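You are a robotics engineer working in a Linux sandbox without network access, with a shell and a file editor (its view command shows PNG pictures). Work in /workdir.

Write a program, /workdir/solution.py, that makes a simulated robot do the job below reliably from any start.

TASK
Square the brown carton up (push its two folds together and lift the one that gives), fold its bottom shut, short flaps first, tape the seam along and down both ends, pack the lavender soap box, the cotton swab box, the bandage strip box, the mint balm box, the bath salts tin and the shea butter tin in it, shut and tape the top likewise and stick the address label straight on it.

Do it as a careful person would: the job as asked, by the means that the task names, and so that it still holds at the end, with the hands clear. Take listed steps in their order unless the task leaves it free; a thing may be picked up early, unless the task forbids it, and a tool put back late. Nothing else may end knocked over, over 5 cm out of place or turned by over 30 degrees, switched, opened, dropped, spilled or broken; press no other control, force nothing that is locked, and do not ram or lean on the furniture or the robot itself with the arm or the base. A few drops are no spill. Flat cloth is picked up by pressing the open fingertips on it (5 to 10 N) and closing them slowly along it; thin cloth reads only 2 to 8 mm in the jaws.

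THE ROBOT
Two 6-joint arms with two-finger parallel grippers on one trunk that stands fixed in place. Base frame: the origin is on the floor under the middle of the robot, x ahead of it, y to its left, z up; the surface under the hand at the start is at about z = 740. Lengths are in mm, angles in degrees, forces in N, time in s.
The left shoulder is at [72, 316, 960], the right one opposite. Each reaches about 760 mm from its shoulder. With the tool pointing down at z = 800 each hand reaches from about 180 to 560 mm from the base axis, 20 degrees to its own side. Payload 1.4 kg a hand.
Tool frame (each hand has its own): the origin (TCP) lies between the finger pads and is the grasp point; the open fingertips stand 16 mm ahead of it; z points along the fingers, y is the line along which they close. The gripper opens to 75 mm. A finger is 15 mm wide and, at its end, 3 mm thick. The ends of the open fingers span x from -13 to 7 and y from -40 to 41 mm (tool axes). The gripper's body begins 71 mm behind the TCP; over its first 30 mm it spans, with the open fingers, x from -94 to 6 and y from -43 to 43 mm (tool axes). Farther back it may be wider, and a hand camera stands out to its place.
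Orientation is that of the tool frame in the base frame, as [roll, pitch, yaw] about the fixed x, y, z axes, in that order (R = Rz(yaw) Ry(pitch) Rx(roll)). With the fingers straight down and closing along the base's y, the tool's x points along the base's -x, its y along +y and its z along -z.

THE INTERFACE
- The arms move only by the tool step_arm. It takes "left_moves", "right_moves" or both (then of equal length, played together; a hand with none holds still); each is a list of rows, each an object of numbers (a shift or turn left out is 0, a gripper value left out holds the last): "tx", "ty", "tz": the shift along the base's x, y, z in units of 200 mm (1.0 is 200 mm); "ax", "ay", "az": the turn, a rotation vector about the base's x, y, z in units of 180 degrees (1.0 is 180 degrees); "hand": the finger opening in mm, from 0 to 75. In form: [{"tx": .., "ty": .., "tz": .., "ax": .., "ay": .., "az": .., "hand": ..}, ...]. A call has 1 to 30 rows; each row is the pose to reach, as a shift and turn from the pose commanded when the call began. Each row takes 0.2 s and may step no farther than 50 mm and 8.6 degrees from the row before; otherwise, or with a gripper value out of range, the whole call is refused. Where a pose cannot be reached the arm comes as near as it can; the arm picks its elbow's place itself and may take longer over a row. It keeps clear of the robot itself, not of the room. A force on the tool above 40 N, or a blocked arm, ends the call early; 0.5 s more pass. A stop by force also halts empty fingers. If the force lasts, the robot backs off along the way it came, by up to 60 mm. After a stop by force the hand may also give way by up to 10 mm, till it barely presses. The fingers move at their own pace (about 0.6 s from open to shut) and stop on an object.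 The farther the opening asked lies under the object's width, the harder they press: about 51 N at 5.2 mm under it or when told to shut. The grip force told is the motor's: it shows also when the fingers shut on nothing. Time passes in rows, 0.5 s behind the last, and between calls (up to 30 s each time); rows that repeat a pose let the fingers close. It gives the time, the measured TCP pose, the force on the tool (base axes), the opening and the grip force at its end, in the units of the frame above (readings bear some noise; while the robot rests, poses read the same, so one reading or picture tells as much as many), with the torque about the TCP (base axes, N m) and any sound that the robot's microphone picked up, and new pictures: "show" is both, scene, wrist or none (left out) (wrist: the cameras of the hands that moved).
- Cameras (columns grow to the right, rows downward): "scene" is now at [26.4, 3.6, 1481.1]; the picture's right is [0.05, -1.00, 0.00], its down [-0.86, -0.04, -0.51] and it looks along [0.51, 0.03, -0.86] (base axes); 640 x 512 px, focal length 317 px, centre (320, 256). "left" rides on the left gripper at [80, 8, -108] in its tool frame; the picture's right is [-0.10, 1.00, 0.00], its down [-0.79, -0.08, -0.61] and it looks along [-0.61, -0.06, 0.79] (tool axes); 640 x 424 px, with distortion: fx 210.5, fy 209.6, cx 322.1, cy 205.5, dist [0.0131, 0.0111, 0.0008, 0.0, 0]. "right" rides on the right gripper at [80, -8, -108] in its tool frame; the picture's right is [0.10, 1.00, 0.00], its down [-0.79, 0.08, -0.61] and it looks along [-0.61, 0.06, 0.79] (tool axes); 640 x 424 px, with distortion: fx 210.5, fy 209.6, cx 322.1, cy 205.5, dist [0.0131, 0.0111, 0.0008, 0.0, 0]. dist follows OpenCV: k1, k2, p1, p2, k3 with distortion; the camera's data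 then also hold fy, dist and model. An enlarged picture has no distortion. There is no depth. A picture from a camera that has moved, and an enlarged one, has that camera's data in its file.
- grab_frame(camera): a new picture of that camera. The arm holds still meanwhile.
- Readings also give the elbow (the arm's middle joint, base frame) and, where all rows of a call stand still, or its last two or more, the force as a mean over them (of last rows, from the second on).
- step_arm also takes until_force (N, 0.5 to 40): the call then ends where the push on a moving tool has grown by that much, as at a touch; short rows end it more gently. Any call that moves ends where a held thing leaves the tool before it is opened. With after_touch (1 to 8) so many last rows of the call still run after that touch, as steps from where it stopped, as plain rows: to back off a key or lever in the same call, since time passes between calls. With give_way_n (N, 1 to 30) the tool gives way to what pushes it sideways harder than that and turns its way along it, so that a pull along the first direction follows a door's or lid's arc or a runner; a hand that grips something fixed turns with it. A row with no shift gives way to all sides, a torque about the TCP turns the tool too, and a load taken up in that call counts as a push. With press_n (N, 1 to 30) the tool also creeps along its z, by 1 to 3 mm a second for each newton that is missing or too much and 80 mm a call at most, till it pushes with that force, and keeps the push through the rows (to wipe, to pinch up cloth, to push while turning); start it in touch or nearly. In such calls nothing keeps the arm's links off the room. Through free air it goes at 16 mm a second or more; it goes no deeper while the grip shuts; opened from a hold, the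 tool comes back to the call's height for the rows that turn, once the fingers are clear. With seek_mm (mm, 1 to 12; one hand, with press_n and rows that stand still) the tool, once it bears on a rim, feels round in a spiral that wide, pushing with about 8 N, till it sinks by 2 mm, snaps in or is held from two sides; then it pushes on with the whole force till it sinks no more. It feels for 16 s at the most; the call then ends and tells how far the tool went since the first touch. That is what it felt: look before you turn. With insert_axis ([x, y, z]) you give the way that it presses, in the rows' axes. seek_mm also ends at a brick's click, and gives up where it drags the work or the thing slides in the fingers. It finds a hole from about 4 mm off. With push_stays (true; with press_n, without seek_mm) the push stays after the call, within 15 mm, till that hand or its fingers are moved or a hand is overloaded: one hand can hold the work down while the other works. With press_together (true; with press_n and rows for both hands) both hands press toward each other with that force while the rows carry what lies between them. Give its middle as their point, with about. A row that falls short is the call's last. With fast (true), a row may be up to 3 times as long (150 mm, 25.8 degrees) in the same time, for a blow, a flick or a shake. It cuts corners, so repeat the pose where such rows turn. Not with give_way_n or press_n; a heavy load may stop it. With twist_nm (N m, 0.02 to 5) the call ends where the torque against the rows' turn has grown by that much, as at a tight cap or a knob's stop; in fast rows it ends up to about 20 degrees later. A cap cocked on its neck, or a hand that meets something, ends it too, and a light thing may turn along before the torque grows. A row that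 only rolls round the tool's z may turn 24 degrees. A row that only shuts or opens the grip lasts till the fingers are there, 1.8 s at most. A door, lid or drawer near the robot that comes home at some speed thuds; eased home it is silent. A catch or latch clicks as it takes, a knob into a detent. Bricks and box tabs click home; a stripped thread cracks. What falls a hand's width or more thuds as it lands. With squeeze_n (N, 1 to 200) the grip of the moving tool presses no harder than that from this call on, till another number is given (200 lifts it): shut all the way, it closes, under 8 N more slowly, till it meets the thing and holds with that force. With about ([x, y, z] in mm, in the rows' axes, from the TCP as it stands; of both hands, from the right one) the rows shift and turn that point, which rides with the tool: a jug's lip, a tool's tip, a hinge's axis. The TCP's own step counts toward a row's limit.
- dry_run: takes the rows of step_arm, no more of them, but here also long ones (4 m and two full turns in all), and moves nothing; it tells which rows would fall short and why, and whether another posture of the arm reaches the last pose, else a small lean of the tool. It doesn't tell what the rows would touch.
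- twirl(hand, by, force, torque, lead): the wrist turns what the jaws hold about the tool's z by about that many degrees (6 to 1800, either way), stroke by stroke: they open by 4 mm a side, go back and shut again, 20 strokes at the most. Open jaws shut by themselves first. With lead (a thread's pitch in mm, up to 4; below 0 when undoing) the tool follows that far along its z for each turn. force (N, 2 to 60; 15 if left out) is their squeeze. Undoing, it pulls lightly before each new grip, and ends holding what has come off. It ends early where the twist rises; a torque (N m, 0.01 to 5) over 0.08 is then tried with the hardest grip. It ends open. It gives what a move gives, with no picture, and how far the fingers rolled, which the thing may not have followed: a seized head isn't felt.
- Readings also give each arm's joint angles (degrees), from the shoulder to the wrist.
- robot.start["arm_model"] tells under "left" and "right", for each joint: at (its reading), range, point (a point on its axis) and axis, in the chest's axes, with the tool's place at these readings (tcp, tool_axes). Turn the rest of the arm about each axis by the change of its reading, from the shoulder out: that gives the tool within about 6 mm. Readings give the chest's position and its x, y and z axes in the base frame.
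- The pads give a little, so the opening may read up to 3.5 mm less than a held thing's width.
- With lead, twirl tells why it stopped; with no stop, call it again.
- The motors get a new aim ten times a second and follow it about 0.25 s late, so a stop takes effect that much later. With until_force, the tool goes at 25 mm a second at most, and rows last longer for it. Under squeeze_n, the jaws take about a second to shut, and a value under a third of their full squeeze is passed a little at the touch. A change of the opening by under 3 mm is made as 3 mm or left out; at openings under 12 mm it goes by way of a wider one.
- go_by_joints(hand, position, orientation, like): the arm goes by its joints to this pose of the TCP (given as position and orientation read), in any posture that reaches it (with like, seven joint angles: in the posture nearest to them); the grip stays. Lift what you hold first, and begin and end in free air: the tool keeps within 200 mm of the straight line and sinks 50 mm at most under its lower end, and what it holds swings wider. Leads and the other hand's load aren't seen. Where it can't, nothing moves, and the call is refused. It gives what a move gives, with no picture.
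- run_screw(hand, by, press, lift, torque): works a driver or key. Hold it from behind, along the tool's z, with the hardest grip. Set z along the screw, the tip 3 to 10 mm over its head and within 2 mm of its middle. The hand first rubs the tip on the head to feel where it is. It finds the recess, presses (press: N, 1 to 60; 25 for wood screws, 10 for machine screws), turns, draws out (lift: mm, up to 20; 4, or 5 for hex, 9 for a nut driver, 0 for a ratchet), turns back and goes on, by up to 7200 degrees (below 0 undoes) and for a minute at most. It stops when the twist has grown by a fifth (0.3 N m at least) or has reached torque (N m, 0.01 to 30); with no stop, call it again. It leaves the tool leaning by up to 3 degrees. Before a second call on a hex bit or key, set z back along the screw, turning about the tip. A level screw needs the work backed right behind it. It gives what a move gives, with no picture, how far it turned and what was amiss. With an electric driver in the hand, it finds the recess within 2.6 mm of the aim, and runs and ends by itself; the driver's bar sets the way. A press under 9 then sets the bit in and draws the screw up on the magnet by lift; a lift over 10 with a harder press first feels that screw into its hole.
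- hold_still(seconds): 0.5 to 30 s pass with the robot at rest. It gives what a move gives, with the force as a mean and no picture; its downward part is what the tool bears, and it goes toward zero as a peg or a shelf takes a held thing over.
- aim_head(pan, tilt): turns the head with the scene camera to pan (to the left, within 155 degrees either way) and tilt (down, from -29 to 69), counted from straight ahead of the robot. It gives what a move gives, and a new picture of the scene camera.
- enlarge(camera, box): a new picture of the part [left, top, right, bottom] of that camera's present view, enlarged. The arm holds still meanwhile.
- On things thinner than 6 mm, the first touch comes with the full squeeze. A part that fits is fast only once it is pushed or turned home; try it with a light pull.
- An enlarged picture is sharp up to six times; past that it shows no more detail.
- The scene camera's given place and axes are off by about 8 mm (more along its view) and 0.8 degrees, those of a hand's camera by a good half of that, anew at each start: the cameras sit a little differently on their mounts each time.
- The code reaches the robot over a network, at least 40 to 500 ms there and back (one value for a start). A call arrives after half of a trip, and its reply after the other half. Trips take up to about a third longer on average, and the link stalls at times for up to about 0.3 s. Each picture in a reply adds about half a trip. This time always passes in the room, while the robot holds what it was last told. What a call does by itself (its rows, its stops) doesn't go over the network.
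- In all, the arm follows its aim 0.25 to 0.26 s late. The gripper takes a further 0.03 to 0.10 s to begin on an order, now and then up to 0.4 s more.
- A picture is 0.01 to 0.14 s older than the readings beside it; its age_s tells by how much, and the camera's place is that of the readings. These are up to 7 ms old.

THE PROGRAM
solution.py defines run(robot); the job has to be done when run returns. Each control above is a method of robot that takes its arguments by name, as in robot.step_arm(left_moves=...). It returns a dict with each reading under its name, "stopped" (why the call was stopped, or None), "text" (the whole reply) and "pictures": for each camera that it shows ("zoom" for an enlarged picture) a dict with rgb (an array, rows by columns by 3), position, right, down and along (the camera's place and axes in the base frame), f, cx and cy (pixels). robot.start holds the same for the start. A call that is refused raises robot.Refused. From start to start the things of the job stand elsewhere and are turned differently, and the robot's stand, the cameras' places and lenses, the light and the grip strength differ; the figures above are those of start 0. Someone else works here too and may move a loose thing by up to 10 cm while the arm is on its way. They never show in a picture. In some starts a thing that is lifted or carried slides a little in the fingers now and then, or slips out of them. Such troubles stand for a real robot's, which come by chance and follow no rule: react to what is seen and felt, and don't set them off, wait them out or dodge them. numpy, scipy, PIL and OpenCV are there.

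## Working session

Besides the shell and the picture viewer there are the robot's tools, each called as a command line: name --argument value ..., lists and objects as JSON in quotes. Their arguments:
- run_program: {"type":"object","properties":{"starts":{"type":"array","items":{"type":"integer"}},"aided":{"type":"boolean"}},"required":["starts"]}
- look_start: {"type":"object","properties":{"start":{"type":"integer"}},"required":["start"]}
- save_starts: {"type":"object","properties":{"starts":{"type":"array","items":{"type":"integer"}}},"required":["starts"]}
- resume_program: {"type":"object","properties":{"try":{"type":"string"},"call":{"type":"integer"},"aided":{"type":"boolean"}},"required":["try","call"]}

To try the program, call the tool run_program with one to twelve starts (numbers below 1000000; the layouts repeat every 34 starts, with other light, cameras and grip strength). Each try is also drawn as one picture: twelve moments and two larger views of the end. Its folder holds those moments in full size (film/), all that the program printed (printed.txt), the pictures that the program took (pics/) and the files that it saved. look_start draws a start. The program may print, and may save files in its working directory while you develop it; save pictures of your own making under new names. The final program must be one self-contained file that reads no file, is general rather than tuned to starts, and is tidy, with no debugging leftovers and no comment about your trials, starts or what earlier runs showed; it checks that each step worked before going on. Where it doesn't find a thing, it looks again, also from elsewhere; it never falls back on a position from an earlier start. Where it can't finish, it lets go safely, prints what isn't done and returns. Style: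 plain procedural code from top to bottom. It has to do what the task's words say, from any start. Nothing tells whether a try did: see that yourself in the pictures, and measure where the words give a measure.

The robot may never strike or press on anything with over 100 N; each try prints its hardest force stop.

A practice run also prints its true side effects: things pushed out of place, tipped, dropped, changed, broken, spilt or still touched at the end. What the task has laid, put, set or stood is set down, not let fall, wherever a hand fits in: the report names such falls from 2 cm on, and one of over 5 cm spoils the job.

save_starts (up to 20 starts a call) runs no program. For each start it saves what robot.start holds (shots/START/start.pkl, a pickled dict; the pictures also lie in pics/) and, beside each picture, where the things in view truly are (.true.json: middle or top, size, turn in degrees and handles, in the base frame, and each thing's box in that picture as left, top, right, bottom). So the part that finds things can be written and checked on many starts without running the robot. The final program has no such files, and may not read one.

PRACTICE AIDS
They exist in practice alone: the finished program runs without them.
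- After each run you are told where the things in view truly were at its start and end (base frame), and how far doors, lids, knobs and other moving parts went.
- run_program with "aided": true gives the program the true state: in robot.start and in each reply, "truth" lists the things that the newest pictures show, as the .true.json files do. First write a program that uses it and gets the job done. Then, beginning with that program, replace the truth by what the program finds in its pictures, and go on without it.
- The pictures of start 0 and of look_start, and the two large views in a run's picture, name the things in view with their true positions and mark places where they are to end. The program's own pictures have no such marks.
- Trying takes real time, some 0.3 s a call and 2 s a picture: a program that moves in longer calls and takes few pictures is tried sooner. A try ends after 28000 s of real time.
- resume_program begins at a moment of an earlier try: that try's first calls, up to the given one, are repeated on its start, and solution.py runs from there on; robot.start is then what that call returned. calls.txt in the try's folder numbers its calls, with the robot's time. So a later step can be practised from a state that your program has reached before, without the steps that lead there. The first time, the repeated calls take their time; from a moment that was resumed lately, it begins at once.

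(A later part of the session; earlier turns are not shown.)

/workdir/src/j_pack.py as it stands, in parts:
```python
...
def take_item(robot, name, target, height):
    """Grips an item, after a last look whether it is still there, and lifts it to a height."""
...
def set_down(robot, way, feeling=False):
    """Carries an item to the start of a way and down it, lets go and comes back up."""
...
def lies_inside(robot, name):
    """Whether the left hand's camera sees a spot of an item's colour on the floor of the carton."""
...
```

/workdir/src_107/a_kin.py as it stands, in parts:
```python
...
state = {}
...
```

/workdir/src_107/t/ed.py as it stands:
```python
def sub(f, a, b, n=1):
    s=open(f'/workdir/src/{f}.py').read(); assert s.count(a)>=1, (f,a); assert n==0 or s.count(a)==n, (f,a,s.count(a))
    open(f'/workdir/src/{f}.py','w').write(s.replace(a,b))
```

resume_program --try "107_start167" --call 277 --aided true

```text
start 167: the program ran to its end; ended at 1063 s after 183 calls; force stops 0; side effects: none; picture: runs/108_start167/film.png
truly, at the start (base frame, mm): brown carton middle [489.0, 49.0, 742.0], turned -83.0 degrees; lavender soap box middle [468.0, 294.0, 763.0], turned 102.0 degrees; brown carton inside top [447.0, 44.0, 818.0], turned -83.0 degrees; cotton swab box middle [446.0, 402.0, 764.0], turned 102.0 degrees; bandage strip box middle [552.0, 312.0, 762.0], turned 102.0 degrees; mint balm box middle [529.0, 420.0, 766.0], turned 102.0 degrees; bath salts tin middle [630.0, 328.0, 773.0], turned 102.0 degrees; shea butter tin middle [607.0, 436.0, 766.0], turned 102.0 degrees; address label middle [565.0, -426.0, 824.0], turned -90.0 degrees; brown carton front bottom flap middle [403.0, 39.0, 742.0], turned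 to 0.0 degrees (shut 90.0, open 0.0); brown carton left bottom flap middle [403.0, 74.0, 748.0], turned to 0.0 degrees (shut 90.0, open 0.0); brown carton back bottom flap middle [420.0, -110.0, 751.0], turned to 0.0 degrees (shut 90.0, open 0.0); brown carton left wall middle [485.0, 84.0, 748.0], turned to 2.0 degrees (shut 90.0, open 0.0); brown carton back wall middle [506.0, -100.0, 751.0], turned to 178.0 degrees (shut 90.0, open 0.0); brown carton left top flap middle [566.0, 93.0, 748.0], turned to 0.0 degrees (shut 90.0, open 0.0); brown carton front top flap middle [574.0, 59.0, 742.0], turned to 0.0 degrees (shut 90.0, open 0.0)
truly, at the end (base frame, mm): brown carton middle [492.0, 0.0, 790.0], turned -126.0 degrees; lavender soap box middle [425.0, -31.0, 761.0], turned 54.0 degrees; brown carton inside top [431.0, 46.0, 748.0], turned -126.0 degrees; cotton swab box middle [502.0, 71.0, 762.0], turned 54.0 degrees; bandage strip box middle [372.0, -3.0, 760.0], turned 54.0 degrees; mint balm box middle [455.0, 107.0, 764.0], turned 53.0 degrees; bath salts tin middle [414.0, 55.0, 766.0], turned 54.0 degrees; shea butter tin middle [468.0, 18.0, 761.0], turned 77.0 degrees; address label middle [565.0, -426.0, 824.0], turned -90.0 degrees; red tape gun middle [434.0, -368.0, 778.0], turned -90.0 degrees
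truly, parts that move: brown carton front bottom flap turns from 90 (shut) to 0 (open) degrees: 0 at the start, -1.1 to 90.3 on the way, 90.1 at the end; brown carton left bottom flap turns from 90 (shut) to 0 (open) degrees: 0 at the start, 0 to 112 on the way, 89.8 at the end; brown carton back bottom flap turns from 90 (shut) to 0 (open) degrees: 0 at the start, -10.6 to 90.3 on the way, 90.1 at the end; brown carton left wall turns from 90 (shut) to 0 (open) degrees: 2 at the start, 2 to 135 on the way, 87.5 at the end; brown carton back wall turns from 90 (shut) to 0 (open) degrees: 178 at the start, 45 to 178 on the way, 92.5 at the end; brown carton left top flap turns from 90 (shut) to 0 (open) degrees: 0 at the start, 0 to 4.3 on the way, 0.1 at the end; brown carton front top flap turns from 90 (shut) to 0 (open) degrees: 0 at the start, -10.7 to 10.5 on the way, -0 at the end; brown carton back top flap turns from 90 (shut) to 0 (open) degrees: 0 at the start, -1.4 to 2.2 on the way, 0.3 at the end
Mishap: the cotton swab box has been moved.
Mishap: stopped in row 7 (left hand): the held thing left the tool; the commanded pose is now the measured one.
Mishap: stopped in row 6 (left hand): the held thing left the tool; the commanded pose is now the measured one.
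Mishap: stopped in row 7 (left hand): the held thing left the tool; the commanded pose is now the measured one.
```

```bash
cd /workdir; grep -n "MISHAP\|STOPPED\|packing\|lifting\|drawing\|saw.*tin\|gripped\|inside" runs/108_start167/log.txt | cut -c1-170 | tail -40
```

```text
1:#277 == stage 7 packing t=616
6:#282   saw bath salts tin [629.5 327] 0.0 score 0.66 err [-0.5 -1] 78.0
7:#283   saw shea butter tin [607.7 435.8] 0.0 score 0.67 err [0.7 -0.2] 78.0
8:#283 packing lavender soap box 35 -78.39
10:#287 gripped  | l p[469 298 775] e[0 -2 -0] a[0 -0 -0] F[-3 -0 -0] g50
15:#296 packing cotton swab box 35 101.70
17:#298 MISHAP the cotton swab box has been moved
21:#305 packing cotton swab box 35 100.59
23:#309 gripped  | l p[466 340 769] e[-1 -2 -1] a[0 -0 -0] F[-0 0 1] g49
28:#318 packing bandage strip box 35 -78.16
30:#322 gripped  | l p[553 322 772] e[1 0 1] a[-0 -0 0] F[-0 1 0] g44
35:#331 packing mint balm box 35 101.87
37:#335 gripped  | l p[534 411 772] e[1 -3 0] a[0 -0 0] F[1 -0 1] g39
39:#336 MISHAP stopped in row 7 (left hand): the held thing left the tool; the commanded pose is now the measured one
43:#343 packing mint balm box 35 101.87
45:#347 gripped  | l p[532 411 775] e[0 2 1] a[0 0 0] F[0 -0 -0] g39
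47:#349 MISHAP stopped in row 6 (left hand): the held thing left the tool; the commanded pose is now the measured one
51:#356 packing mint balm box 35 96.87
53:#360 gripped  | l p[536 403 771] e[0 1 -2] a[0 -0 0] F[0 -0 -0] g39
58:#369 packing bath salts tin -7 118.54
59:#371   saw bath salts tin [633.5 329.6] 0.0 score 0.52 err [3.5 1.6] 78.0
60:#373 gripped  | l p[631 329 787] e[2 -0 0] a[0 -0 0] F[-2 -1 1] g49
62:#374 MISHAP stopped in row 7 (left hand): the held thing left the tool; the commanded pose is now the measured one
64:#381   saw bath salts tin [664.8 358.6] 127.7 score 0.61 [46 48 46] err [-0.2 -0.4] -1.3
68:#390   saw bath salts tin [664.3 358.2] 126.9 score 0.62 [46 48 46] err [-0.7 -0.8] -2.1
73:#398 packing shea butter tin 0 -100.00
74:#400   saw shea butter tin [609.8 433.7] 0.0 score 0.50 err [2.8 -2.3] 78.0
75:#402 gripped  | l p[609 437 776] e[1 -0 -0] a[0 -0 -0] F[-5 -1 0] g53
80:#411 lifting bath salts tin 42 [454 365.8 749] 0
81:#413   saw bath salts tin [665.2 358.7] 126.9 score 0.47 err [0.2 -0.3] -2.1
82:#415 gripped  | l p[658 356 772] e[-1 0 0] a[0 -0 0] F[-1 -1 2] g44
86:#425   saw bath salts tin [456 367.8] 131.9 score 0.55 [46 48 46] err [1 -1.2] 3.9
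90:#434   saw bath salts tin [456.7 369.4] 129.6 score 0.60 [46 48 46] err [1.7 0.4] 1.6
95:#442 packing bath salts tin 0 -50.40
96:#444   saw bath salts tin [457.1 369.8] 130.3 score 0.45 err [2.1 0.8] 2.3
97:#446 gripped  | l p[456 367 771] e[1 -2 -1] a[0 -0 -0] F[-4 -0 -0] g48
102:#458   inside mint balm box [96 88 77 55 92 37] [0 0 10.5 0 0 0]
```

```bash
cd /workdir; grep -n -A12 "packing shea" runs/107_start163/log.txt | cut -c1-190 | tail -16; echo; grep -h -B3 "left the tool" runs/{08[5-9],09,10}*/log.txt | grep -E "gripped|MISHAP" | cut -c1-110 | head -80
```

```text
207:#378 packing shea butter tin 0 60.00
208-#380   saw shea butter tin [505.7 479] 0.0 score 0.63 err [-1.3 2] 11.0
209-#382 gripped  | l p[506 480 775] e[0 -0 0] a[0 -0 -0] F[-4 -2 -0] g49
210-#384   !! stopped in row 7 (left hand): the held thing left the tool; the commanded pose is now the measured one thud, thud
211-#384 MISHAP stopped in row 7 (left hand): the held thing left the tool; the commanded pose is now the measured one
212-#390   saw (98, (0, 0)) [388.8 41.7] -129.2 score 0.98 err [-2.7 1.5] 0.8
213-#391   saw no shea butter tin [518 837 17]
214-#395 carried  | l p[422 70 892] e[-4 -0 -3] a[1 1 0] F[3 -2 -0] g3 | r p[512 -133 892] e[-3 -3 -3] a[-1 1 -0] F[-5 -2 1] g3
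215-#399   saw (98, (0, 0)) [464.8 -32.8] -67.7 score 1.02 err [-0.7 -4.7] 0.3
216-#399 goal [470 -30 740] -66
217-#400   saw shea butter tin [284.6 425.2] 67.4 score 0.43 [50 34 50] err [-233.4 -411.8] 58.4
218-#403   inside shea butter tin [96 93 72 79 90 35] [0 0 0 0 0 0]
219-#403   in: lave[69 44 13]1/0 cott[-63 38 14]4/0 band[74 -21 12]1/0 mint[-66 -21 16]2/0 bath[-1 46 20]55/0

#332 gripped  | l p[583 434 778] e[2 1 3] a[0 -0 0] F[5 0 4] g42
#334 MISHAP stopped in row 7 (left hand): the held thing left the tool; the commanded pose is now the measured
#278 gripped  | l p[451 229 772] e[0 -1 -0] a[0 -0 -0] F[-2 0 0] g49
#280 MISHAP stopped in row 6 (left hand): the held thing left the tool; the commanded pose is now the measured
#296 gripped  | l p[448 446 771] e[-1 -0 1] a[-0 0 0] F[1 0 -0] g50
#299 MISHAP stopped in row 14 (left hand): the held thing left the tool; the commanded pose is now the measure
#409 gripped  | l p[604 315 777] e[1 -0 1] a[0 0 0] F[3 -0 3] g49
#411 MISHAP stopped in row 5 (left hand): the held thing left the tool; the commanded pose is now the measured
#555 MISHAP stopped in row 5 (right hand): the held thing left the tool; the commanded pose is now the measure
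#303 gripped  | l p[525 267 773] e[-0 -0 1] a[-0 -0 -0] F[-1 1 2] g50
#304 MISHAP stopped in row 7 (left hand): the held thing left the tool; the commanded pose is now the measured
#376 gripped  | l p[495 275 773] e[-1 0 0] a[-0 -0 -0] F[-0 0 1] g50
#377 MISHAP stopped in row 7 (left hand): the held thing left the tool; the commanded pose is now the measured
#436 gripped  | l p[459 447 773] e[1 1 1] a[0 -0 -0] F[0 1 2] g49
#439 MISHAP stopped in row 4 (left hand): the held thing left the tool; the commanded pose is now the measured
#662 MISHAP stopped in row 7 (right hand): the held thing left the tool; the commanded pose is now the measure
#295 gripped  | l p[358 379 773] e[-0 -0 0] a[-0 -0 -0] F[2 -0 4] g50
#296 MISHAP stopped in row 7 (left hand): the held thing left the tool; the commanded pose is now the measured
#342 gripped  | l p[481 403 775] e[-0 0 1] a[0 -0 -0] F[-1 -0 1] g39
#344 MISHAP stopped in row 7 (left hand): the held thing left the tool; the commanded pose is now the measured
#382 gripped  | l p[506 480 775] e[0 -0 0] a[0 -0 -0] F[-4 -2 -0] g49
#384 MISHAP stopped in row 7 (left hand): the held thing left the tool; the commanded pose is now the measured
#335 gripped  | l p[535 411 772] e[1 -3 0] a[0 -0 0] F[5 -1 1] g39
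#336 MISHAP stopped in row 7 (left hand): the held thing left the tool; the commanded pose is now the measured
#347 gripped  | l p[533 410 776] e[0 2 1] a[0 -0 0] F[0 0 2] g39
#349 MISHAP stopped in row 5 (left hand): the held thing left the tool; the commanded pose is now the measured
#373 gripped  | l p[631 329 786] e[3 1 1] a[0 -1 0] F[-3 -1 2] g49
#374 MISHAP stopped in row 7 (left hand): the held thing left the tool; the commanded pose is now the measured
#335 gripped  | l p[534 411 772] e[1 -3 0] a[0 -0 0] F[1 -0 1] g39
#336 MISHAP stopped in row 7 (left hand): the held thing left the tool; the commanded pose is now the measured
#347 gripped  | l p[532 411 775] e[0 2 1] a[0 0 0] F[0 -0 -0] g39
#349 MISHAP stopped in row 6 (left hand): the held thing left the tool; the commanded pose is now the measured
#373 gripped  | l p[631 329 787] e[2 -0 0] a[0 -0 0] F[-2 -1 1] g49
#374 MISHAP stopped in row 7 (left hand): the held thing left the tool; the commanded pose is now the measured
```

```bash
cd /workdir/src/t; cat > e2.py <<'EOF'
from ed import sub
sub('j_pack', "> (0.45 if name.endswith('tin') else 0.25)", "> 0.28")
sub('j_pack', '''    take_item(robot, name, grasp[0], way[0][0][2])
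    set_down(robot, way, state['jumbled'])
''', '''    take_item(robot, name, grasp[0], way[0][0][2])
    state['on its way in'] = name
    set_down(robot, way, state['jumbled'])
''')
sub('j_pack', '''    """Looks for the item that was handled last: where it should be, then with the carton out of the way, and in the carton."""
''', '''    """Looks for the item that was handled last: where it should be, then with the carton out of the way,
    and in the carton if it was on its way there."""
    on_its_way = state.pop('on its way in', None) == name
''')
sub('j_pack', "if box is None and not lies_inside(robot, name):", "if box is None and not (on_its_way and lies_inside(robot, name)):")
EOF
python3 e2.py; cd /workdir; cat src/d_calib.py src/f_square.py
```

```text
# ---------------------------------------------------------------- calibration

TABLE_DEPTH, TABLE_WIDTH = 860.0, 1196.0
FINGER = np.array([(x, y, z) for z, xs, ys in ((16, (-4.5, 6), (0, 3.3)), (-14, (-32, 5.3), (0, 8))) for x in xs for y in ys])
# The left hand's poses in front of the head camera (place, lean, bearing, roll); the right hand's mirror them.
SHOWS = ((470, 440, 930, 85, -30, 45), (300, 200, 1080, 85, -30, 45), (220, 200, 930, 65, -60, 45),
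         (380, 0, 930, 85, -60, 45), (380, -100, 930, 85, -90, 45), (220, -100, 1080, 85, -120, 0),
         (300, -100, 930, 65, -120, 0), (220, 0, 930, 65, -120, 0), (220, 100, 930, 65, -90, 0),
         (220, 100, 1080, 65, -90, 0), (470, 440, 1000, 65, -30, -90), (380, 440, 1000, 45, -30, -90))
# What to expect of the head camera's error and of each arm's, and by how much they may differ from that.
USUAL = np.r_[np.zeros(6), [0, 0.7, 0, 0, 0, 0, 1.5, 0, -3, 0, -1.2, 0, 0.72] * 2]
SPREAD = np.r_[10, 6, 14, 0.6, 0.6, 0.6, [0.6, 0.5, 0.5, 3, 2, 3, 2.5, 1.5, 1, 0.2, 0.3, 0.1, 0.15] * 2]


def table_edges(left, near, far):
    """Each edge of the table: the way across it, the way along it, where it lies, and its two ends."""
    right = left - TABLE_WIDTH
    return (Y, X, left, near, far), (Y, X, right, near, far), (X, Y, near, right, left), (X, Y, far, right, left)


def find_table_edges(view, table, reach):
    """Pixels on the table's edges, each with the number of its edge."""
    seen = []
    for i, (across, along, offset, first, last) in enumerate(table_edges(*table)):
        piece = [(TABLE * Z - 60 * along, TABLE * Z + 60 * along)]
        for s in np.linspace(first + 80, last - 80, 7):
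            place, _, score = fit_edges(view, piece, offset * across + s * along, 0, reach * across[:2], 0)
            if score > 0.5:
                seen.append((i, project(view, level(place, TABLE))))
    return seen


def finger_marks(target, opening):
    p, R = target
    return np.array([p + R @ vec(-2, s * (opening / 2 + 2), 6) for s in (-1, 1)])


def find_fingers(view, target, opening, reach):
    """The pixels of the two finger marks, found by the fingers' outlines, and how clearly these show."""
    outlines = []
    for s in (-1, 1):
        points = target[0] + (FINGER + opening / 2 * Y) * vec(1, s, 1) @ target[1].T
        pixels = project(view, points)
        hull = cv2.convexHull(pixels.astype('f4'), returnPoints=False).ravel()
        outlines.append(np.array([(points[i], points[j]) for i, j in ring(*hull)
                                  if min(i, j) < 4 and norm(pixels[i] - pixels[j]) > 2.5 * px_per_mm(view, points[0])]))
    centre, seen, scores = level(target[0], 0), [], []
    place, turn, _ = fit_edges(view, np.vstack(outlines) - centre, centre, 0, reach, 6)
    for outline, mark in zip(outlines, finger_marks(target, opening)):
        foot = level(mark, 0)
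        found, _, score = fit_edges(view, outline - foot, place + rot(Z, turn) @ (foot - centre), turn, 4, 3)
        seen.append(project(view, level(found, mark[2])))
        scores.append(score)
    return np.array(seen), min(scores)


def fit_errors(wide, shows):
    """Finds the errors of the head camera and of both arms from the table's edges and the pictures of the fingers.
    They are taken over, and the answer is True, if enough pictures of each hand agree with them."""
    def arm(x, hand):
        return x[6:19] if hand == 'left' else x[19:32]

    def misfit(x):
        rows = []
        for hand, q, opening, picture, seen in fingers:
            view, target = corrected(picture, x[:6]), chain(hand, q, arm(x, hand))[4:]
            a, b = (project(view, finger_marks(target, opening)) - seen) / px_per_mm(view, target[0])
            rows += [*(a + b) / 1.5, *(a - b) / 0.55]
        view, edges = corrected(wide, x[:6]), table_edges(*x[32:])
        rows += [(sighted(view, pixel, TABLE) @ edges[i][0] - edges[i][2]) / (1.0 if i < 2 else 3.0) for i, pixel in table]
        return np.r_[rows, (x[:32] - USUAL) / SPREAD]
    middle = fit_edges(wide, rectangle(TABLE_DEPTH, TABLE_WIDTH, TABLE), vec(720, 0), 0, 150, 0)[0]
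    x = np.r_[USUAL, middle[1] + TABLE_WIDTH / 2, middle[0] - TABLE_DEPTH / 2, middle[0] + TABLE_DEPTH / 2]
    for reach, pitches in ((24, (-4, 0, 4)), (12, (0,)), (4, (0,))):
        table, fingers = find_table_edges(corrected(wide, x[:6]), x[32:], 1.5 * reach + 8), []
        for hand, q, opening, picture in shows:
            targets = [chain(hand, q, arm(x, hand) + pitch * np.eye(13)[3])[4:] for pitch in pitches]
            seen, score = max((find_fingers(corrected(picture, x[:6]), target, opening, reach) for target in targets), key=lambda fit: fit[1])
            fingers += [(hand, q, opening, picture, seen)] * (score > 0.62)
        for loss in ('soft_l1', 'cauchy'):
            x = least_squares(misfit, x, loss=loss, f_scale=2, x_scale=np.r_[SPREAD, 5, 5, 5], max_nfev=25).x
    agree = np.abs(misfit(x)[:4 * len(fingers)]).reshape(-1, 4).max(1) < 4
    say('errors', x[:6], x[6:19], x[19:32], x[32:], len(table), [sum(ok for ok, f in zip(agree, fingers) if f[0] == hand) for hand in SIDE], len(fingers))  # dbg
    if min(sum(ok for ok, f in zip(agree, fingers) if f[0] == hand) for hand in SIDE) < 7:
        return False
    state.update(camera_error=x[:6], errors={hand: arm(x, hand) for hand in SIDE})
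    return True


def calibrate(robot):
    """The motors' readings and the head camera's given place are both off: the camera watches the open fingers to put that right."""
    park(robot)
    wide, shows = look_wide(robot), []
    for lift in (0, 25):
        for hand, s in SIDE.items():
            for x, y, z, lean, yaw, roll in SHOWS:
                target = tip_pose(vec(x, s * y, z + lift), slant(lean, s * yaw) @ rot(Z, s * roll))
                move(robot, **{hand: target}, mm=45, deg=8, rest=2, grips={hand: 75})
                shows.append((hand, motor_angles(hand), gap(hand), look(robot, pose(hand)[0], 110)))
            park(robot, hand)
        if DBG.get('shows'): pickle.dump((wide, shows), open('shows.pkl', 'wb'))  # dbg
        if fit_errors(wide, shows):
            return
    raise Trouble('the head camera does not make out the fingers')


# ---------------------------------------------------------------- squaring the carton up and turning it over

def leaning(hand, yaw, lean):
    """Fingers that point down and lean out to the hand's own side of the carton, the camera toward the robot."""
    v = frame(yaw)[1]
    return rot(v, -SIDE[hand] * lean) @ tool_axes(-Z, -v)


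def slide_flat(robot):
    """Slides the flat carton under two fingertips to where both its folds have room."""
    def press(hand, t, height, down, drag=0):
        place, start, end = (spot(partway(box, goal, s), 3 - 90 * SIDE[hand], -25, 12 + height) for s in (t, 0, 1))
        return pushing(hand, place, leaning(hand, -90, 35), drag * (end - start) / max(20, norm(end - start)) - down * Z)
    label, board = state['label'][0], state['board']
    corner = min(spot(board, *a)[1] for a, _ in rectangle(*board[2][:2], 0))
    goal = vec(min(490, label[0] + 15), np.clip(corner - 208, label[1] + 406, label[1] + 428), TABLE), -90
    for slack in (6, 6, 8, 10, 14, 14):
        box = state['carton']
        if close_to(box, goal, slack + 8, slack / 1.5) and abs(box[0][1] - goal[0][1]) < slack:
            return
        move_both(robot, press, [(0, 170, 0), (0, 30, 0)], grips={'left': 0, 'right': 0})
        move_both(robot, press, [(0, -2, 0), (0, -2, 6)], mm=8)
        move_both(robot, press, [(t, -2, 6, 4) for t in np.linspace(0, 1, 5)], mm=12, rest=1)
        hands('dragged'); say([tip(h) - spot(goal, 3 - 90 * SIDE[h], -25, 12) for h in SIDE])  # dbg
        lead(robot, **{hand: press(hand, 1, 0, 0) for hand in SIDE}, mm=6, rest=1)
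        say([tip(h) - spot(goal, 3 - 90 * SIDE[h], -25, 12) for h in SIDE])  # dbg
        hands('dragged')  # dbg
        move_both(robot, press, [(1, -3, 0), (1, 50, 0)], mm=12)
        park(robot)
        state['carton'] = goal
        find_carton(robot, mm=130, deg=28)
    raise Trouble('the flat carton does not slide')


def open_tube(robot):
    """Pushes the two folds together, lifts the right one and bends the tube past square, so that it springs back to square.
    A push above or below the right fold's crease locks the carton flat, so the fingertip's edge is set at the crease's height."""
    def left(off, height, lean, down=0, push=0, slide=0):
        return pushing('left', spot(box, slide - 191 - off, 0, height), leaning('left', box[1], lean), push * u - down * Z)

    def right(angle, push, slide=0, off=0, down=0):
        along = 35 + slide + off + 154 * cs(angle)[0] + np.interp(angle, [0, 90, 135], [2, 5, 24])
        height = 154 * cs(angle)[1] + np.interp(angle, [0, 40, 90, 135], [low, -4, -13, -10])
        way = -rot(v, -angle * np.interp(angle, [90, 135], [0.2, 0.45])) @ u
        R = rot(Z, 20 * (angle == 0 and off > 0)) @ leaning('right', box[1], np.interp(angle, [0, 9, 60], [6, 14, 20]))
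        return pushing('right', spot(box, along, 0, height), R, push * way - down * Z)

    def expect_span(length, what, higher):
        say('  span', norm(tip('left') - tip('right')), length)  # dbg
        if abs(norm(tip('left') - tip('right')) - length) > 18:
            move(robot, left=left(6, 0, 22), right=right(0, 2), mm=8)
            state['crease height'] = np.clip(state['crease height'] + higher, 6, 13)
            raise Mishap(what)
    slide_flat(robot)
    box, low, shift = state['carton'], -3, 115
    u, v = frame(box[1])
    move(robot, left=[left(6, h, 22) for h in (120, 20)], right=[up(right(0, 0, off=12), h) for h in (125, 25)], grips={'left': 0, 'right': 0})
    move(robot, left=[left(6, 0, 22), left(6, -2, 22, 6)], right=[right(0, 0, off=12, down=f) for f in (0, 6)], mm=6, rest=1)
    low = np.clip(tip('right')[2] - TABLE, -7, 3) + state.setdefault('crease height', 9)
    hands('down'); say(low)  # dbg
    move(robot, right=[right(0, 0, off=12), right(0, 0, -12)], mm=5, rest=1)
    say('  touch', tip('right')[2] - TABLE - low, norm(tip('left') - tip('right')))  # dbg
    move(robot, left=left(6, -1, 22, 5, 9), right=right(0, 10, -8), mm=6, rest=1)
    say('  10 N', tip('right')[2] - TABLE - low)  # dbg
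    expect_span(366, 'the fingertips have missed the folds', -2.5)
    move(robot, left=[left(6, -1, 22, 6, f) for f in (9, 22)], right=[right(9, f, -8) for f in (10, 23)], mm=4, rest=2)
    hands('9'); see('9')  # dbg
    stages = ((20, 19), (35, 11), (50, 7), (68, 5))
    move(robot, left=[left(6, -1, 22, 5, f) for _, f in stages], right=[right(a, f, -8) for a, f in stages], mm=7, rest=1)
    hands('68')  # dbg
    expect_span(310, 'the carton tilts but does not open', 2)
    see('68')  # dbg
    move(robot, left=[left(4, 14, 22, 0, 4), left(0, 14, 30, 0, 4, 0.6 * shift), left(0, 14, 55, 0, 4, shift)],
         right=[right(68, 4, -6), right(68, 4, 0.6 * shift), right(72, 4, shift)], mm=10, deg=4, rest=1)
    move(robot, left=left(2, 9, 55, 0, 6, shift), right=[right(a, 6, shift) for a in (75, 90, 105)], mm=8, rest=1)
    move(robot, right=[right(a, 7, shift) for a in (120, 135)], mm=8, rest=1)
    hands('135'); see('135')  # dbg
    wait(robot, 8)
    move(robot, left=left(8, 10, 55, slide=shift), right=[right(120, 3, shift), right(100, 0, shift, 4), right(85, 0, shift, 20)], mm=10)
    move(robot, left=[left(40, 30, 55, slide=shift), left(110, 200, 40, slide=shift)], right=up(right(85, 0, shift, 60), 130))
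    park(robot)
    state['carton'] = spot(box, shift - 77), box[1]


def stand_up(robot, goal):
    """The left hand takes the lying carton by its upper near flap and stands it on its far end, at the goal."""
    box, depth = state['carton'], min(LYING[state['shape']][1], 246)
    edges = (spot(box, 0, depth / 2), box[1]), (spot(goal, 8, -80), goal[1])

    def hold(t, turn, tool_turn, back=0, lift=0):
        edge, yaw = partway(*edges, t)
        u, v = frame(yaw)
        R = rot(u, -tool_turn) @ tool_axes(u + v, -u)
        return edge + rot(u, -turn) @ ((22 - depth) * v + 154 * Z - 15 * u) - back * R[:, 2] + lift * Z, R
    move(robot, left=[hold(0, 0, 24, 70, 70), hold(0, 0, 14, 55, 4)], grips={'left': 50}, rest=1)
    move(robot, left=hold(0, 0, 14, 0, 4), mm=12, rest=1)
    hands('at flap', ['left'])  # dbg
    pinch_flap(robot, 30)
    hands('gripped', ['left']); see('gripped')  # dbg
    way = [hold(min(1, 1.4 * t), 86 * t, max(14, 86 * t), 0, 28 * min(1, 4 * t, 4.3 - 4 * t)) for t in np.linspace(0.1, 1, 10)]
    move(robot, left=way, mm=15, deg=4)
    move(robot, left=hold(1, 90, 86, 0, -5), mm=6, rest=1)
    state['carton'] = goal
    hands('down', ['left']); see('down')  # dbg
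    grip(robot, 'left', 40)
    move(robot, left=hold(1, 90, 86, 70), mm=15)
    park(robot, 'left')


def closing_place():
    """Where the carton stands best for shutting it, clear of the card, the boards and the table's edge."""
    label = state['label'][0]
    return vec(np.clip(470, label[0] - 100, label[0] - 5), max(-30, label[1] + 342), TABLE), -66
```

```bash
cd /workdir; cat src/g_shut.py src/h_tape.py
```

```text
# ---------------------------------------------------------------- folding the flaps

def lid_of(above=0):
    """The standing carton's place at the level of its upper hinges, and its yaw."""
    return spot(state['carton'], height=state['shape'][0] + above), state['carton'][1]


def start_short_flaps(robot):
    """An open tube shears flat between sliding fingertips, so the pads of the outer fingers bend its short flaps till they brace it."""
    lid = lid_of()
    u, v = frame(lid[1])

    def push(hand, angle, above=0):
        inward, (c, s) = SIDE[hand] * u, cs(angle)
        R = rot(v, -SIDE[hand] * np.interp(angle, [15, 50], [4, 14])) @ slant(25, lid[1] + 90)
        return tip_pose(lid[0] + (above - 4) * Z - 112 * inward + 58 * (c * Z + s * inward), R, vec(0, 20 * SIDE[hand], 16))
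    move_both(robot, push, [(-12, 70), (-12, 35)], grips={'left': 40, 'right': 40})
    move_both(robot, push, [(-12,)], mm=12)
    for angles in ((0, 12), (20, 28), (36, 44), (52,)):
        lead(robot, **{hand: [push(hand, angle) for angle in angles] for hand in SIDE}, mm=8)
    hands('started'); see('started')  # dbg
    wait(robot, 5)
    move_both(robot, push, [(35,), (20,), (20, 60)], mm=12)
    hands('left it'); see('left it')  # dbg


def crease_short_flaps(robot):
    """Bends both short flaps well in at once, so that the carton stays put and they stay leaning in."""
    lid = lid_of()
    u, v = frame(lid[1])

    def push(hand, angle):
        inward, (c, s) = SIDE[hand] * u, cs(angle)
        place = lid[0] - 4 * Z - 110 * inward + np.interp(angle, [30, 90], [62, 54]) * (c * Z + s * inward) + 5 * (s * Z - c * inward)
        return tip_pose(place, tool_axes(cs(32)[1] * inward - cs(32)[0] * Z + 0.25 * v, -inward))
    if state['shape'][0] == BOTTOM_UP:
        start_short_flaps(robot)
    move(robot, **{hand: [up(push(hand, -25), 60), push(hand, -20)] for hand in SIDE}, grips={'left': 0, 'right': 0})
    for angles in ((-5, 8, 18), (28, 40), (52, 64), (78, 92), (106, 118)):
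        lead(robot, **{hand: [push(hand, angle) for angle in angles] for hand in SIDE}, mm=8)
    hands('creased'); see('creased')  # dbg
    wait(robot, 6)
    move(robot, **{hand: [push(hand, angle) for angle in (100, 70, 40)] + [up(push(hand, 40), 90)] for hand in SIDE}, mm=20)
    park(robot)


def fold_long_flaps(robot):
    """The right hand's sloping side holds down what is folded, while the left takes each long flap by its end and rolls it in."""
    lid = lid_of()
    u, v = frame(lid[1])

    def press(above, across=22, along=0):
        R = tool_axes(cs(50)[0] * rot(Z, -6) @ -u - cs(50)[1] * Z, Z)
        return tip_pose(spot(lid, along, across, above), R, vec(-51, 0, -20))

    def flap(side, angle, back=0, down=0):
        turn, (c, s) = rot(u, side * angle), cs(30 if side > 0 else 21)
        R = turn @ tool_axes(c * u - s * Z, -Z)
        return spot(lid, -98, side * 75, -down) + turn @ (56 * Z) - back * R[:, 2], R
    near, far = -1, 1
    move(robot, right=[press(160), press(100)], left=[flap(near, 0, 90, -90), flap(near, 0, 50)], grips={'left': 40})
    move(robot, right=press(25), left=flap(near, 0), mm=12, rest=1)
    pinch_flap(robot, 35)
    move(robot, right=press(-12), mm=6, rest=1)
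    hands('pressed'); see('pressed')  # dbg
    move(robot, left=[flap(near, angle, down=3) for angle in np.linspace(0, 48, 7)], mm=6, deg=4, rest=1)
    hands('near 48'); see('near 48')  # dbg
    move(robot, right=press(75), mm=12)
    move(robot, left=[flap(near, angle, down=4) for angle in np.linspace(48, 76, 4)], right=press(75, -35, 30), mm=10, deg=4, rest=1)
    move(robot, right=press(8, -35, 30), mm=8, rest=1)
    hands('taken'); see('taken')  # dbg
    grip(robot, 'left', 12)
    move(robot, left=flap(near, 76, 45, 4), mm=10)
    move(robot, right=press(-5, -35, 30), mm=6, rest=1)
    move(robot, left=[flap(near, 50, 70, -20), flap(far, 0, 70, -10), flap(far, 0, 45)], grips={'left': 40})
    move(robot, left=flap(far, 0), mm=12, rest=1)
    pinch_flap(robot, 35)
    hands('far gripped'); see('far gripped')  # dbg
    move(robot, left=[flap(far, angle, down=3) for angle in np.linspace(0, 60, 7)], mm=6, deg=4, rest=20)
    hands('far 60'); see('far 60')  # dbg
    move(robot, right=press(70, -35, 30), mm=12)
    move(robot, right=press(70, 0, 35), grips={'right': 44}, rest=1)
    move(robot, right=press(28, 0, 35), mm=8, rest=1)
    grip(robot, 'left', 12)
    move(robot, left=flap(far, 60, 45, 3), mm=10)
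    move(robot, right=press(-8, 0, 35), mm=6, rest=1)
    hands('both flat'); see('both flat')  # dbg
    wait(robot, 6)
    move(robot, right=press(100, 0, 35), left=up(flap(far, 60, 70), 80), mm=15)
    park(robot)


def twist(robot, goal):
    """Turns and shifts the standing carton between two fingertips that bear on the middles of its end walls."""
    box, height = state['carton'], state['shape'][0]

    def touch(hand, t, off, above=-30, push=0):
        now, s = partway(box, goal, t), SIDE[hand]
        u, v = frame(now[1])
        R = rot(v, -18) @ tool_axes(-Z, -v) if hand == 'left' else rot(u, 28) @ tool_axes(-Z, -u)
        return pushing(hand, spot(now, -s * (118 + off), 0, height + above), R, s * push * u)
    move_both(robot, touch, [(0, 30, 120), (0, 22)], grips={'left': 0, 'right': 0}, mm=25)
    move_both(robot, touch, [(t, 0, -30, 4 if height == BOTTOM_UP else 7) for t in np.linspace(0, 1, 6)], mm=7, rest=2)
    hands('twisted')  # dbg
    move_both(robot, touch, [(1, 22)], mm=10)
    move_both(robot, touch, [(1, 30, 120)], mm=25)
    park(robot)
    state['carton'] = goal


def bring_to(robot, goal, mm=15):
    for _ in range(3):
        if close_to(state['carton'], goal, mm, 4):
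            return
        twist(robot, goal)
        find_carton(robot)
        say('goal', *goal)  # dbg
    if not close_to(state['carton'], goal, 2 * mm, 8):
        raise Trouble('the carton does not slide')


def taping_place():
    place = closing_place()[0]
    return place, np.interp(place[1], [-30, 25], [-38, -30])


# ---------------------------------------------------------------- taping

# In the gun's axes: x from the handle to the head, z upward as it lies.
ROLLER, GUN_MIDDLE, GUN_WEIGHT = vec(235, -34, 0), vec(108, 16, 0), 4.2
HUB = np.array([edge for radius in (36, 52) for edge in circle(radius, 28, 77, -27)[3:9]])[..., [0, 2, 1]]


def gun_hold(origin, G, flipped, weight=GUN_WEIGHT, force=np.zeros(3)):
    """The command for the right hand on the gun's handle, under the gun's weight and a force on its roller.
    Flipped: with the hand's camera toward the gun's head, which is how it can tape."""
    target = origin + G @ vec(52 if flipped else 25, 0, -4), G @ tool_axes(-Z, X if flipped else -X)
    return braced('right', target, [(origin + G @ GUN_MIDDLE, -weight * Z), (origin + G @ ROLLER, force)])


def over_gun(gun, flipped, height, weight=0):
    return gun_hold(gun[0] + height * Z, rot(Z, gun[1]), flipped, weight)


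def holds_gun():
    return 'flipped' in state and 16 < gap('right') < 28


def hub_place(robot):
    """Where the right hand's camera sees the tape roll, in the plane of the finger pads."""
    view = hand_view(robot, 'right', (np.zeros(3), rot(X, 90)))
    fit = max((fit_edges(view, HUB + side * Z, vec(0, -12), 0, vec(24, 32), 0) for side in (-4, 0, 4)), key=lambda fit: fit[2])
    say('  hub', fit[0][:2], fit[2])  # dbg
    return fit[0]


def check_gun(robot):
    if not holds_gun() or state['flipped'] and norm(hub_place(robot) - state['hub']) > 14:
        raise Mishap('the tape gun has slid in the fingers')


def take_gun(robot, flipped):
    gun = state['gun']
    move(robot, right=[over_gun(gun, flipped, 130), over_gun(gun, flipped, 55)], grips={'right': 56}, rest=1)
    if not handle_shows(look(robot, gun[0], 120), gun):
        doubt(gun, 'the tape gun')
    move(robot, right=over_gun(gun, flipped, 0), mm=12, rest=1)
    grip(robot, 'right', 0, squeeze_n=200)
    state['flipped'] = flipped
    if not holds_gun():
        raise Mishap('the fingers have missed the handle')
    state.setdefault('gun home', gun)
    if flipped:
        state['hub'] = hub_place(robot)
    move(robot, right=[over_gun(gun, flipped, height, GUN_WEIGHT) for height in (3, 45)], mm=12, rest=1)
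    check_gun(robot)


def lay_gun(robot):
    """Brings the gun over its place and lowers it in steps till the board bears it, for it may hang low in the fingers."""
    gun, flipped = state['gun'], state['flipped']
    if pose('right')[0][2] > gun[0][2] + 60:
        move(robot, right=over_gun(gun, flipped, 190 if flipped else 110, GUN_WEIGHT), mm=22, deg=5.5)
    for height in range(46, 3, -7):
        move(robot, right=over_gun(gun, flipped, height, GUN_WEIGHT), mm=16, rest=1)
        say('   lay', height, pose('right')[0][2] - gun[0][2] + 4 - height)  # dbg
        if pose('right')[0][2] > gun[0][2] + height + 4:
            break
    else:
        move(robot, right=over_gun(gun, flipped, 0), mm=8, rest=2)
    del state['flipped']
    grip(robot, 'right', 56)
    move(robot, right=over_gun(gun, flipped, 80), mm=20)
    park(robot, 'right')


def turning_place():
    """Where the gun can lie crosswise on its board, so that the hand can take it the other way round."""
    label, yaw = state['label']
    return level(label + rot(Z, yaw) @ vec(-142, 143, 0), GUN_LEVEL), yaw - 90


def shift_gun(robot, place, mm, deg):
    """Looks for the gun and lays it on a place, unless it lies that near to it."""
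    for _ in range(3):
        state['gun'] = find_gun(robot, *state['gun'])
        if close_to(state['gun'], place, mm, deg):
            return
        take_gun(robot, False)
        move(robot, right=over_gun(state['gun'], False, 110, GUN_WEIGHT), mm=15)
        state['gun'] = place
        lay_gun(robot)
    raise Trouble('the tape gun does not stay where it is laid')


def hold_flaps(robot, top):
    """The left hand's open fingertips press both long flaps shut, near their left end."""
    place, R = spot(top, -74), slant(30, top[1])
    move(robot, left=[tip_pose(place + h * Z, R) for h in (130, 60)], grips={'left': 58})
    move(robot, left=[pushing('left', place + h * Z, R, -f * Z) for h, f in ((35, 0), (20, 6), (5, 12))], mm=7)
    felt = bear_down(robot, 'left', place, R, 16)
    hands('holding', ['left']); see('holding')  # dbg
    if felt[2] > place[2] + 12:
        raise Mishap('the flaps do not close')


def tape_seam(robot):
    """Rolls the tape up the right end, along the seam and down the left end, and tips the gun onto its blade.
    The roller feels for each face; the left hand holds the carton all the while."""
    top = lid_of(2)
    u, v = frame(top[1])
    axes, trim = np.column_stack([u, v, Z]), np.zeros(3)

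    def roller():
        p, R = pose('right')
        return (p + R @ tool_axes(-Z, X).T @ (ROLLER - vec(52, 0, -4)) - top[0]) @ axes

    def command(along, above, lean, force_u=0, force_z=0):
        G = rot(v, -lean) @ np.column_stack([-Z, u, -v])
        return gun_hold(top[0] + axes @ (vec(along, 0, above) + trim) - G @ ROLLER, G, True, force=force_u * u + force_z * Z)

    def roll(*way, free=(0, 1, 0), mm=8):
        move(robot, right=[command(*w) for w in way], mm=mm, deg=3, rest=1)
        trim[:] = np.clip(trim + 0.7 * vec(*free) * (vec(way[-1][0], 0, way[-1][1]) - roller()), -15, 15)
        say('   roller', way[-1], roller(), trim)  # dbg
        return roller()

    def up_right_end():
        state['heard'] = ''
        roll((150, -56, 0), mm=15, free=(1, 1, 1))
        roll((140, -56, 0), free=(1, 1, 1))
        wall = roll((122, -56, 0, 4))[0]
        wall = roll((wall, -56, 0, 7))[0]
        if abs(wall - 120) > 16:
            raise Mishap('the roller has missed the end of the carton')
        roll((wall, -15, 0, 7, -2))
        if 'rip' not in state['heard']:
            raise Mishap('the tape has not caught')
        for above in range(-6, 35, 5):
            along, _, face = roll((wall - 3, above, 0, 2.5, -2))
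            if along < wall - 9:
                break
        along, _, face = roll((along, face - 3, 0, 2, 8))
        face = roll((along - 6, face, 0, 2, 9))[2]
        if abs(face - 9) > 16:
            raise Mishap('the roller has missed the top of the carton')
        return wall, face

    def along_seam(wall, face):
        roll((wall - 70, face, 0, 2, 9), free=(1, 1, 0))
        roll((wall - 114, face, 5, 2, 9), free=(1, 1, 0))
        move(robot, left=[up(pose('left'), h) for h in (0, 25)], mm=12)
        move(robot, left=[tip_pose(spot(top, -90, 60, 35), slant(45, -65)), tip_pose(aside + 12 * Z, R)], grips={'left': 0}, mm=20)
        move(robot, left=tip_pose(aside - 2 * Z, R), mm=6)
        aside[:] = bear_down(robot, 'left', aside, R, 20)
        hands('aside'); see('aside', top[0], 180)  # dbg
        face = roll((-30, face, 20, 2, 9), (-60, face, 40, 2, 9), free=(1, 1, 0))[2]
        return wall / 2 - 186, roll((-85, face, 54, 2, 9), free=(1, 1, 0))[2]

    def down_left_end(end, face):
        roll((end + 26, face, 54, 2, 8), free=(1, 1, 0))
        for along in end + vec(20, 15, 10, 5, 0):
            if roll((along, face, 54, 1, 6))[2] < face - 8:
                break
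        roll((end, face - 14, 54, 0, 2), (end - 2, face - 24, 54, 0, 1), free=(0, 1, 1))
        move(robot, left=pushing('left', aside, R, -20 * Z - 4 * u), mm=6)
        end = roll((end, face - 24, 54, -4, 1), free=(0, 1, 1))[0]
        roll((end, face - 24, 54, -7, 1))
        roll((end, face - 40, 54, -7, 2), (end, face - 70, 52, -7, 2))
        state['heard'] = ''
        for lean in (44, 37, 30, 23):
            roll((end, face - 70, lean, -5, 0))
            if 'snap' in state['heard']:
                break
    aside, R = spot(top, -40, 63), slant(55, -82)
    move(robot, right=over_gun(state['gun'], True, 190, GUN_WEIGHT), mm=15, rest=2)
    hold_flaps(robot, top)
    move(robot, right=[command(180, 90, 0), command(180, 20, 0)], mm=20, deg=5, rest=1)
    try:
        check_gun(robot)
        down_left_end(*along_seam(*up_right_end()))
    finally:
        along, _, above = roller()
        clear, lean = np.clip(along + 50 * np.sign(along) * (above < 0), -180, 180), 35 * (along < -40)
        move(robot, right=command(clear, above + 10, lean), mm=8)
        move(robot, right=[command(clear, 50, lean), command(max(clear, -60), 70, 5)], mm=20, deg=5)
        move(robot, left=[up(pose('left'), h) for h in (0, 25)], mm=10)
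        move(robot, left=[(pose('left')[0] + 90 * Z + 80 * Y, pose('left')[1]), PARK['left']])


def tape_once(robot):
    bring_to(robot, taping_place())
    shift_gun(robot, turning_place(), 30, 20)
    take_gun(robot, True)
    tape_seam(robot)
    lay_gun(robot)
```

```bash
cd /workdir; cat src/i_turn.py src/k_label.py
```

```text
# ---------------------------------------------------------------- turning the carton upright

def tip_over(robot):
    """Both hands squeeze the end walls and tip the carton away from the robot onto its side."""
    def between_hands(x):
        place = vec(x, np.interp(label[1], [-500, -400, -315], [-68, 15, 80]), TABLE)
        return place, bearing(place - 60 * X) - 90

    def squeeze(hand, t, off, lift=0, push=0):
        middle, yaw = partway(*ends, t)
        (u, v), inward = frame(yaw), SIDE[hand] * frame(yaw)[0]
        R = tool_axes(cs(77)[0] * rot(u, -20 - 90 * t) @ v + cs(77)[1] * inward, inward)
        place = middle + (np.dot(cs(90 * t), (134, 131)) + lift) * Z - (110 + off) * inward
        return pushing(hand, place - 6 * R[:, 0], R, push * inward)
    label = state['label'][0]
    bring_to(robot, between_hands(closing_place()[0][0]))
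    box, goal = state['carton'], between_hands(min(435, label[0] - 12))
    ends = (spot(box, 0, -52), box[1]), (spot(goal, 0, 47), goal[1])
    move_both(robot, squeeze, [(0, 40, 130), (0, 25)], grips={'left': 40, 'right': 40}, rest=1)
    move_both(robot, squeeze, [(0, 6), (0, 3, 0, 8)], mm=6, rest=2)
    hands('squeezed'); see('squeezed')  # dbg
    move_both(robot, squeeze, [(t, 3, 16, 8) for t in np.linspace(0, 1, 13)], mm=12, deg=4)
    move_both(robot, squeeze, [(1, 3, -3, 8)], mm=5, rest=2)
    state['carton'] = goal
    hands('down'); see('down')  # dbg
    move_both(robot, squeeze, [(1, 6, -3), (1, 14), (0.8, 22)], mm=8, deg=4)
    move_both(robot, squeeze, [(0.5, 35, 10), (0.2, 45, 60)])
    park(robot)


def packing_place():
    """Near the things to pack, and broadside to the left shoulder."""
    label = state['label'][0]
    place = vec(max(350, label[0] - 130), label[1] + 465, TABLE)
    return place, bearing(place - arm_base('left', AS_READ)[0]) - 90


def carry(robot, goal, mm=15, deg=5):
    """Slides the open carton along the table, a hand on each short flap."""
    def hold(hand, t, above):
        now = partway(box, goal, t)
        return spot(now, -110 * SIDE[hand], 0, state['shape'][0] + FLAP - 4 + above), slant(22, now[1] + 90)
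    for _ in range(3):
        box = state['carton']
        if close_to(box, goal, mm, deg):
            return
        move_both(robot, hold, [(0, 80), (0, 40)], grips={'left': 50, 'right': 50})
        move_both(robot, hold, [(0, -18)], mm=12, rest=1)
        move_both(robot, hold, [(0, -18)], grips={'left': 0, 'right': 0}, squeeze_n=20, rest=7)
        move_both(robot, hold, [(t, -15) for t in np.linspace(0, 1, 6)], mm=10, deg=3, rest=2)
        hands('carried')  # dbg
        move_both(robot, hold, [(1, -18)], grips={'left': 40, 'right': 40}, rest=4)
        move_both(robot, hold, [(1, 70)], mm=20)
        park(robot)
        state['carton'] = goal
        find_carton(robot)
        say('goal', *goal)  # dbg
    if not close_to(state['carton'], goal, 2 * mm, 2 * deg):
        raise Trouble('the open carton does not slide')


# ---------------------------------------------------------------- labelling

def label_hold(label, lean, along=0, above=0, back=0):
    """The right hand's pose with the near end of a label between its fingers, which close from above and below.
    Lean: by how much they point down, and by how much they tilt to the side."""
    u, v = frame(label[1])
    R = rot(v, lean[0]) @ rot(u, lean[1]) @ slant(90, label[1] + 9) @ rot(Z, -90)
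    return spot(label, along - 55, -4, above) - back * R[:, 2], R


def least_lean(label, least, *ways):
    leans = [(pitch, tilt) for tilt in (0, 3, 6, 9, 12) for pitch in range(least, 41, 2)]
    return next((lean for lean in leans if all(margin('right', label_hold(label, lean, *way)) > 1.6 for way in ways)), (36, 6))


def white_share(view, points):
    _, saturation, brightness = hsv(colours(view, points))
    return np.mean((saturation < 0.25) & (brightness > 0.55))


def take_label(robot):
    """Pinches the end of the label that stands out from the feeder, and peels it off."""
    for _ in range(3):
        label = state['label'] = find_label(robot, state['label'][0], 30)
        lean = least_lean(label, 8, (0, 0), (-30, 0), (0, 20))
        along, above = 37 * (vec(1, 0) + vec(-1, 1) * cs(lean[0]))
        low = min(above, 21 * cs(lean[0])[0] + 16 * cs(lean[0])[1] - 12)
        move(robot, right=[label_hold(label, (40, 0), -40, 130), label_hold(label, lean, -36, low)], grips={'right': 42}, rest=1)
        if white_share(look(robot, label[0], 120), patch(spot(label, 25), label[1], 56, 68)) > 0.6:
            lead(robot, 8, right=label_hold(label, lean, 0, low), mm=10, rest=2)
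            see('at label', label[0], 110)  # dbg
            lead(robot, 8, right=label_hold(label, lean, along, above), mm=5, rest=5, grips={'right': 0}, squeeze_n=40)
            hands('label', ['right']); say(lean); see('pinched', label[0], 110)  # dbg
            move(robot, right=[label_hold(label, lean, 0, above + h) for h in (20, 50, 110)], mm=8)
            move(robot, right=label_hold((label[0] + 170 * Y, label[1] - 20), (25, 0), 0, 140), mm=25, rest=1)
            if white_share(look(robot, label[0], 120), patch(spot(label, 20, -10), label[1], 50, 40)) < 0.3:
                return
        else:
            move(robot, right=label_hold(label, (40, 0), -40, 130))
        park(robot, 'right')
    raise Trouble('the label does not come off its feeder')


def label_on_top(robot, guess, length):
    """Place and yaw of the label on the carton, from so much of its length as lies flat; None if it does not show."""
    a, b = LABEL[0] / 2, LABEL[1] / 2
    edges = ring((a - length, -b, guess[0][2]), (a, -b, guess[0][2]), (a, b, guess[0][2]), (a - length, b, guess[0][2]))
    view = look(robot, guess[0], 130)
    place, yaw, score = fit_edges(view, edges[:4 if length == LABEL[0] else 3], *guess, 25, 20)
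    found = level(place, guess[0][2]), yaw
    white = white_share(view, patch(spot(found, 20), yaw, 60, 60))
    noted('address label', place, yaw - 90, score, white)  # dbg
    return found if score > 0.55 and white > 0.6 else None


def label_place(robot):
    """The middle of the near long flap, and the bearing from there to the carton's left end."""
    box = find_carton(robot, mm=30, deg=10)
    return spot(box, 0, -31, UPRIGHT + 2), box[1] + 180


def stick_label(robot):
    """Lays the label down from its far end, holds it while the right hand lets go, and then dabs it on all over."""
    def finger(along, across, above, force=0):
        return pushing('left', spot(goal, along, across, above), slant(28, -50), -force * Z)

    def dab(along, across):
        move(robot, left=[finger(along, across, 14), finger(along, across, 0), finger(along, across, 0, 9)], mm=8, rest=3)

    def lift():
        move(robot, left=[up(pose('left'), h) for h in (0, 14)], mm=8)
    find_carton(robot, (UPRIGHT, SHUT))
    bring_to(robot, (closing_place()[0], -122), 25)
    take_label(robot)
    goal = held = label_place(robot)
    lean = least_lean(goal, 18, (0, 10), (0, 14, 50), (14, 70))
    lowering = [(14, 75), (12, 45), (4, 25), (0, 4 + lean[0] / 3)]
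    for last in (False, False, True):
        move(robot, right=[label_hold(held, lean, 14, 130), label_hold(held, lean, *lowering[0])], mm=25, deg=6, rest=1)
        lead(robot, 8, right=[label_hold(held, lean, *way) for way in lowering], mm=8, rest=2)
        seen = label_on_top(robot, goal, 76)
        if seen is None:
            raise Trouble('the label is no longer in the fingers')
        if last or close_to(seen, goal, 9, 3):
            break
        move(robot, right=[label_hold(held, lean, *way) for way in lowering[::-1] + [(30, 100)]], mm=8)
        move(robot, right=label_hold((held[0] - 150 * Y, held[1] - 20), lean, 30, 130), mm=25)
        goal = label_place(robot)
        turn = goal[1] - seen[1]
        held = goal[0] + rot(Z, turn) @ (held[0] - seen[0]), held[1] + turn
    goal = seen
    move(robot, left=[finger(40, 0, above) for above in (130, 30)], grips={'left': 0})
    dab(40, 0)
    lift()
    dab(10, 0)
    hands('held'); see('held', goal[0], 130)  # dbg
    grip(robot, 'right', 8)
    move(robot, right=[label_hold(held, lean, 0, 10, 18), label_hold(held, lean, 0, 14, 50)], mm=5)
    see('let go', goal[0], 130)  # dbg
    move(robot, right=label_hold(held, lean, 0, 70, 60))
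    park(robot, 'right')
    for along, across in ((-10, 0), (-38, 0), *[(along, across) for along in (-42, 0, 42) for across in (-22, 22)]):
        lift()
        dab(along, across)
    lift()
    park(robot, 'left')
    goal = label_place(robot)
    seen = label_on_top(robot, goal, LABEL[0])
    say('label', DBG['truth'].get('address label'), creases())  # dbg
    if seen is None or not close_to(seen, goal, 25, 7):
        raise Trouble('the label does not lie straight')
```

```bash
cd /workdir; python3 src/mk.py final; wc -l solution.py; grep -n -i "dbg\|truth\|say(\|pickle\|open(" solution.py; awk 'length>140' solution.py | wc -l; awk '{ if (length>m) m=length } END {print m}' solution.py; python3 - <<'EOF'
import ast,re
src=open('/workdir/solution.py').read()
t=ast.parse(src)
names=[n.name for n in t.body if isinstance(n,(ast.FunctionDef,ast.ClassDef))]
for n in t.body:
    if isinstance(n,ast.Assign):
        for x in ast.walk(n.targets[0]):
            if isinstance(x,ast.Name): names.append(x.id)
print([n for n in names if len(re.findall(r'\b'+n+r'\b',src))<2])
EOF
cp solution.py final_109.py
```

```text
1671 solution.py
7
149
['run']
```

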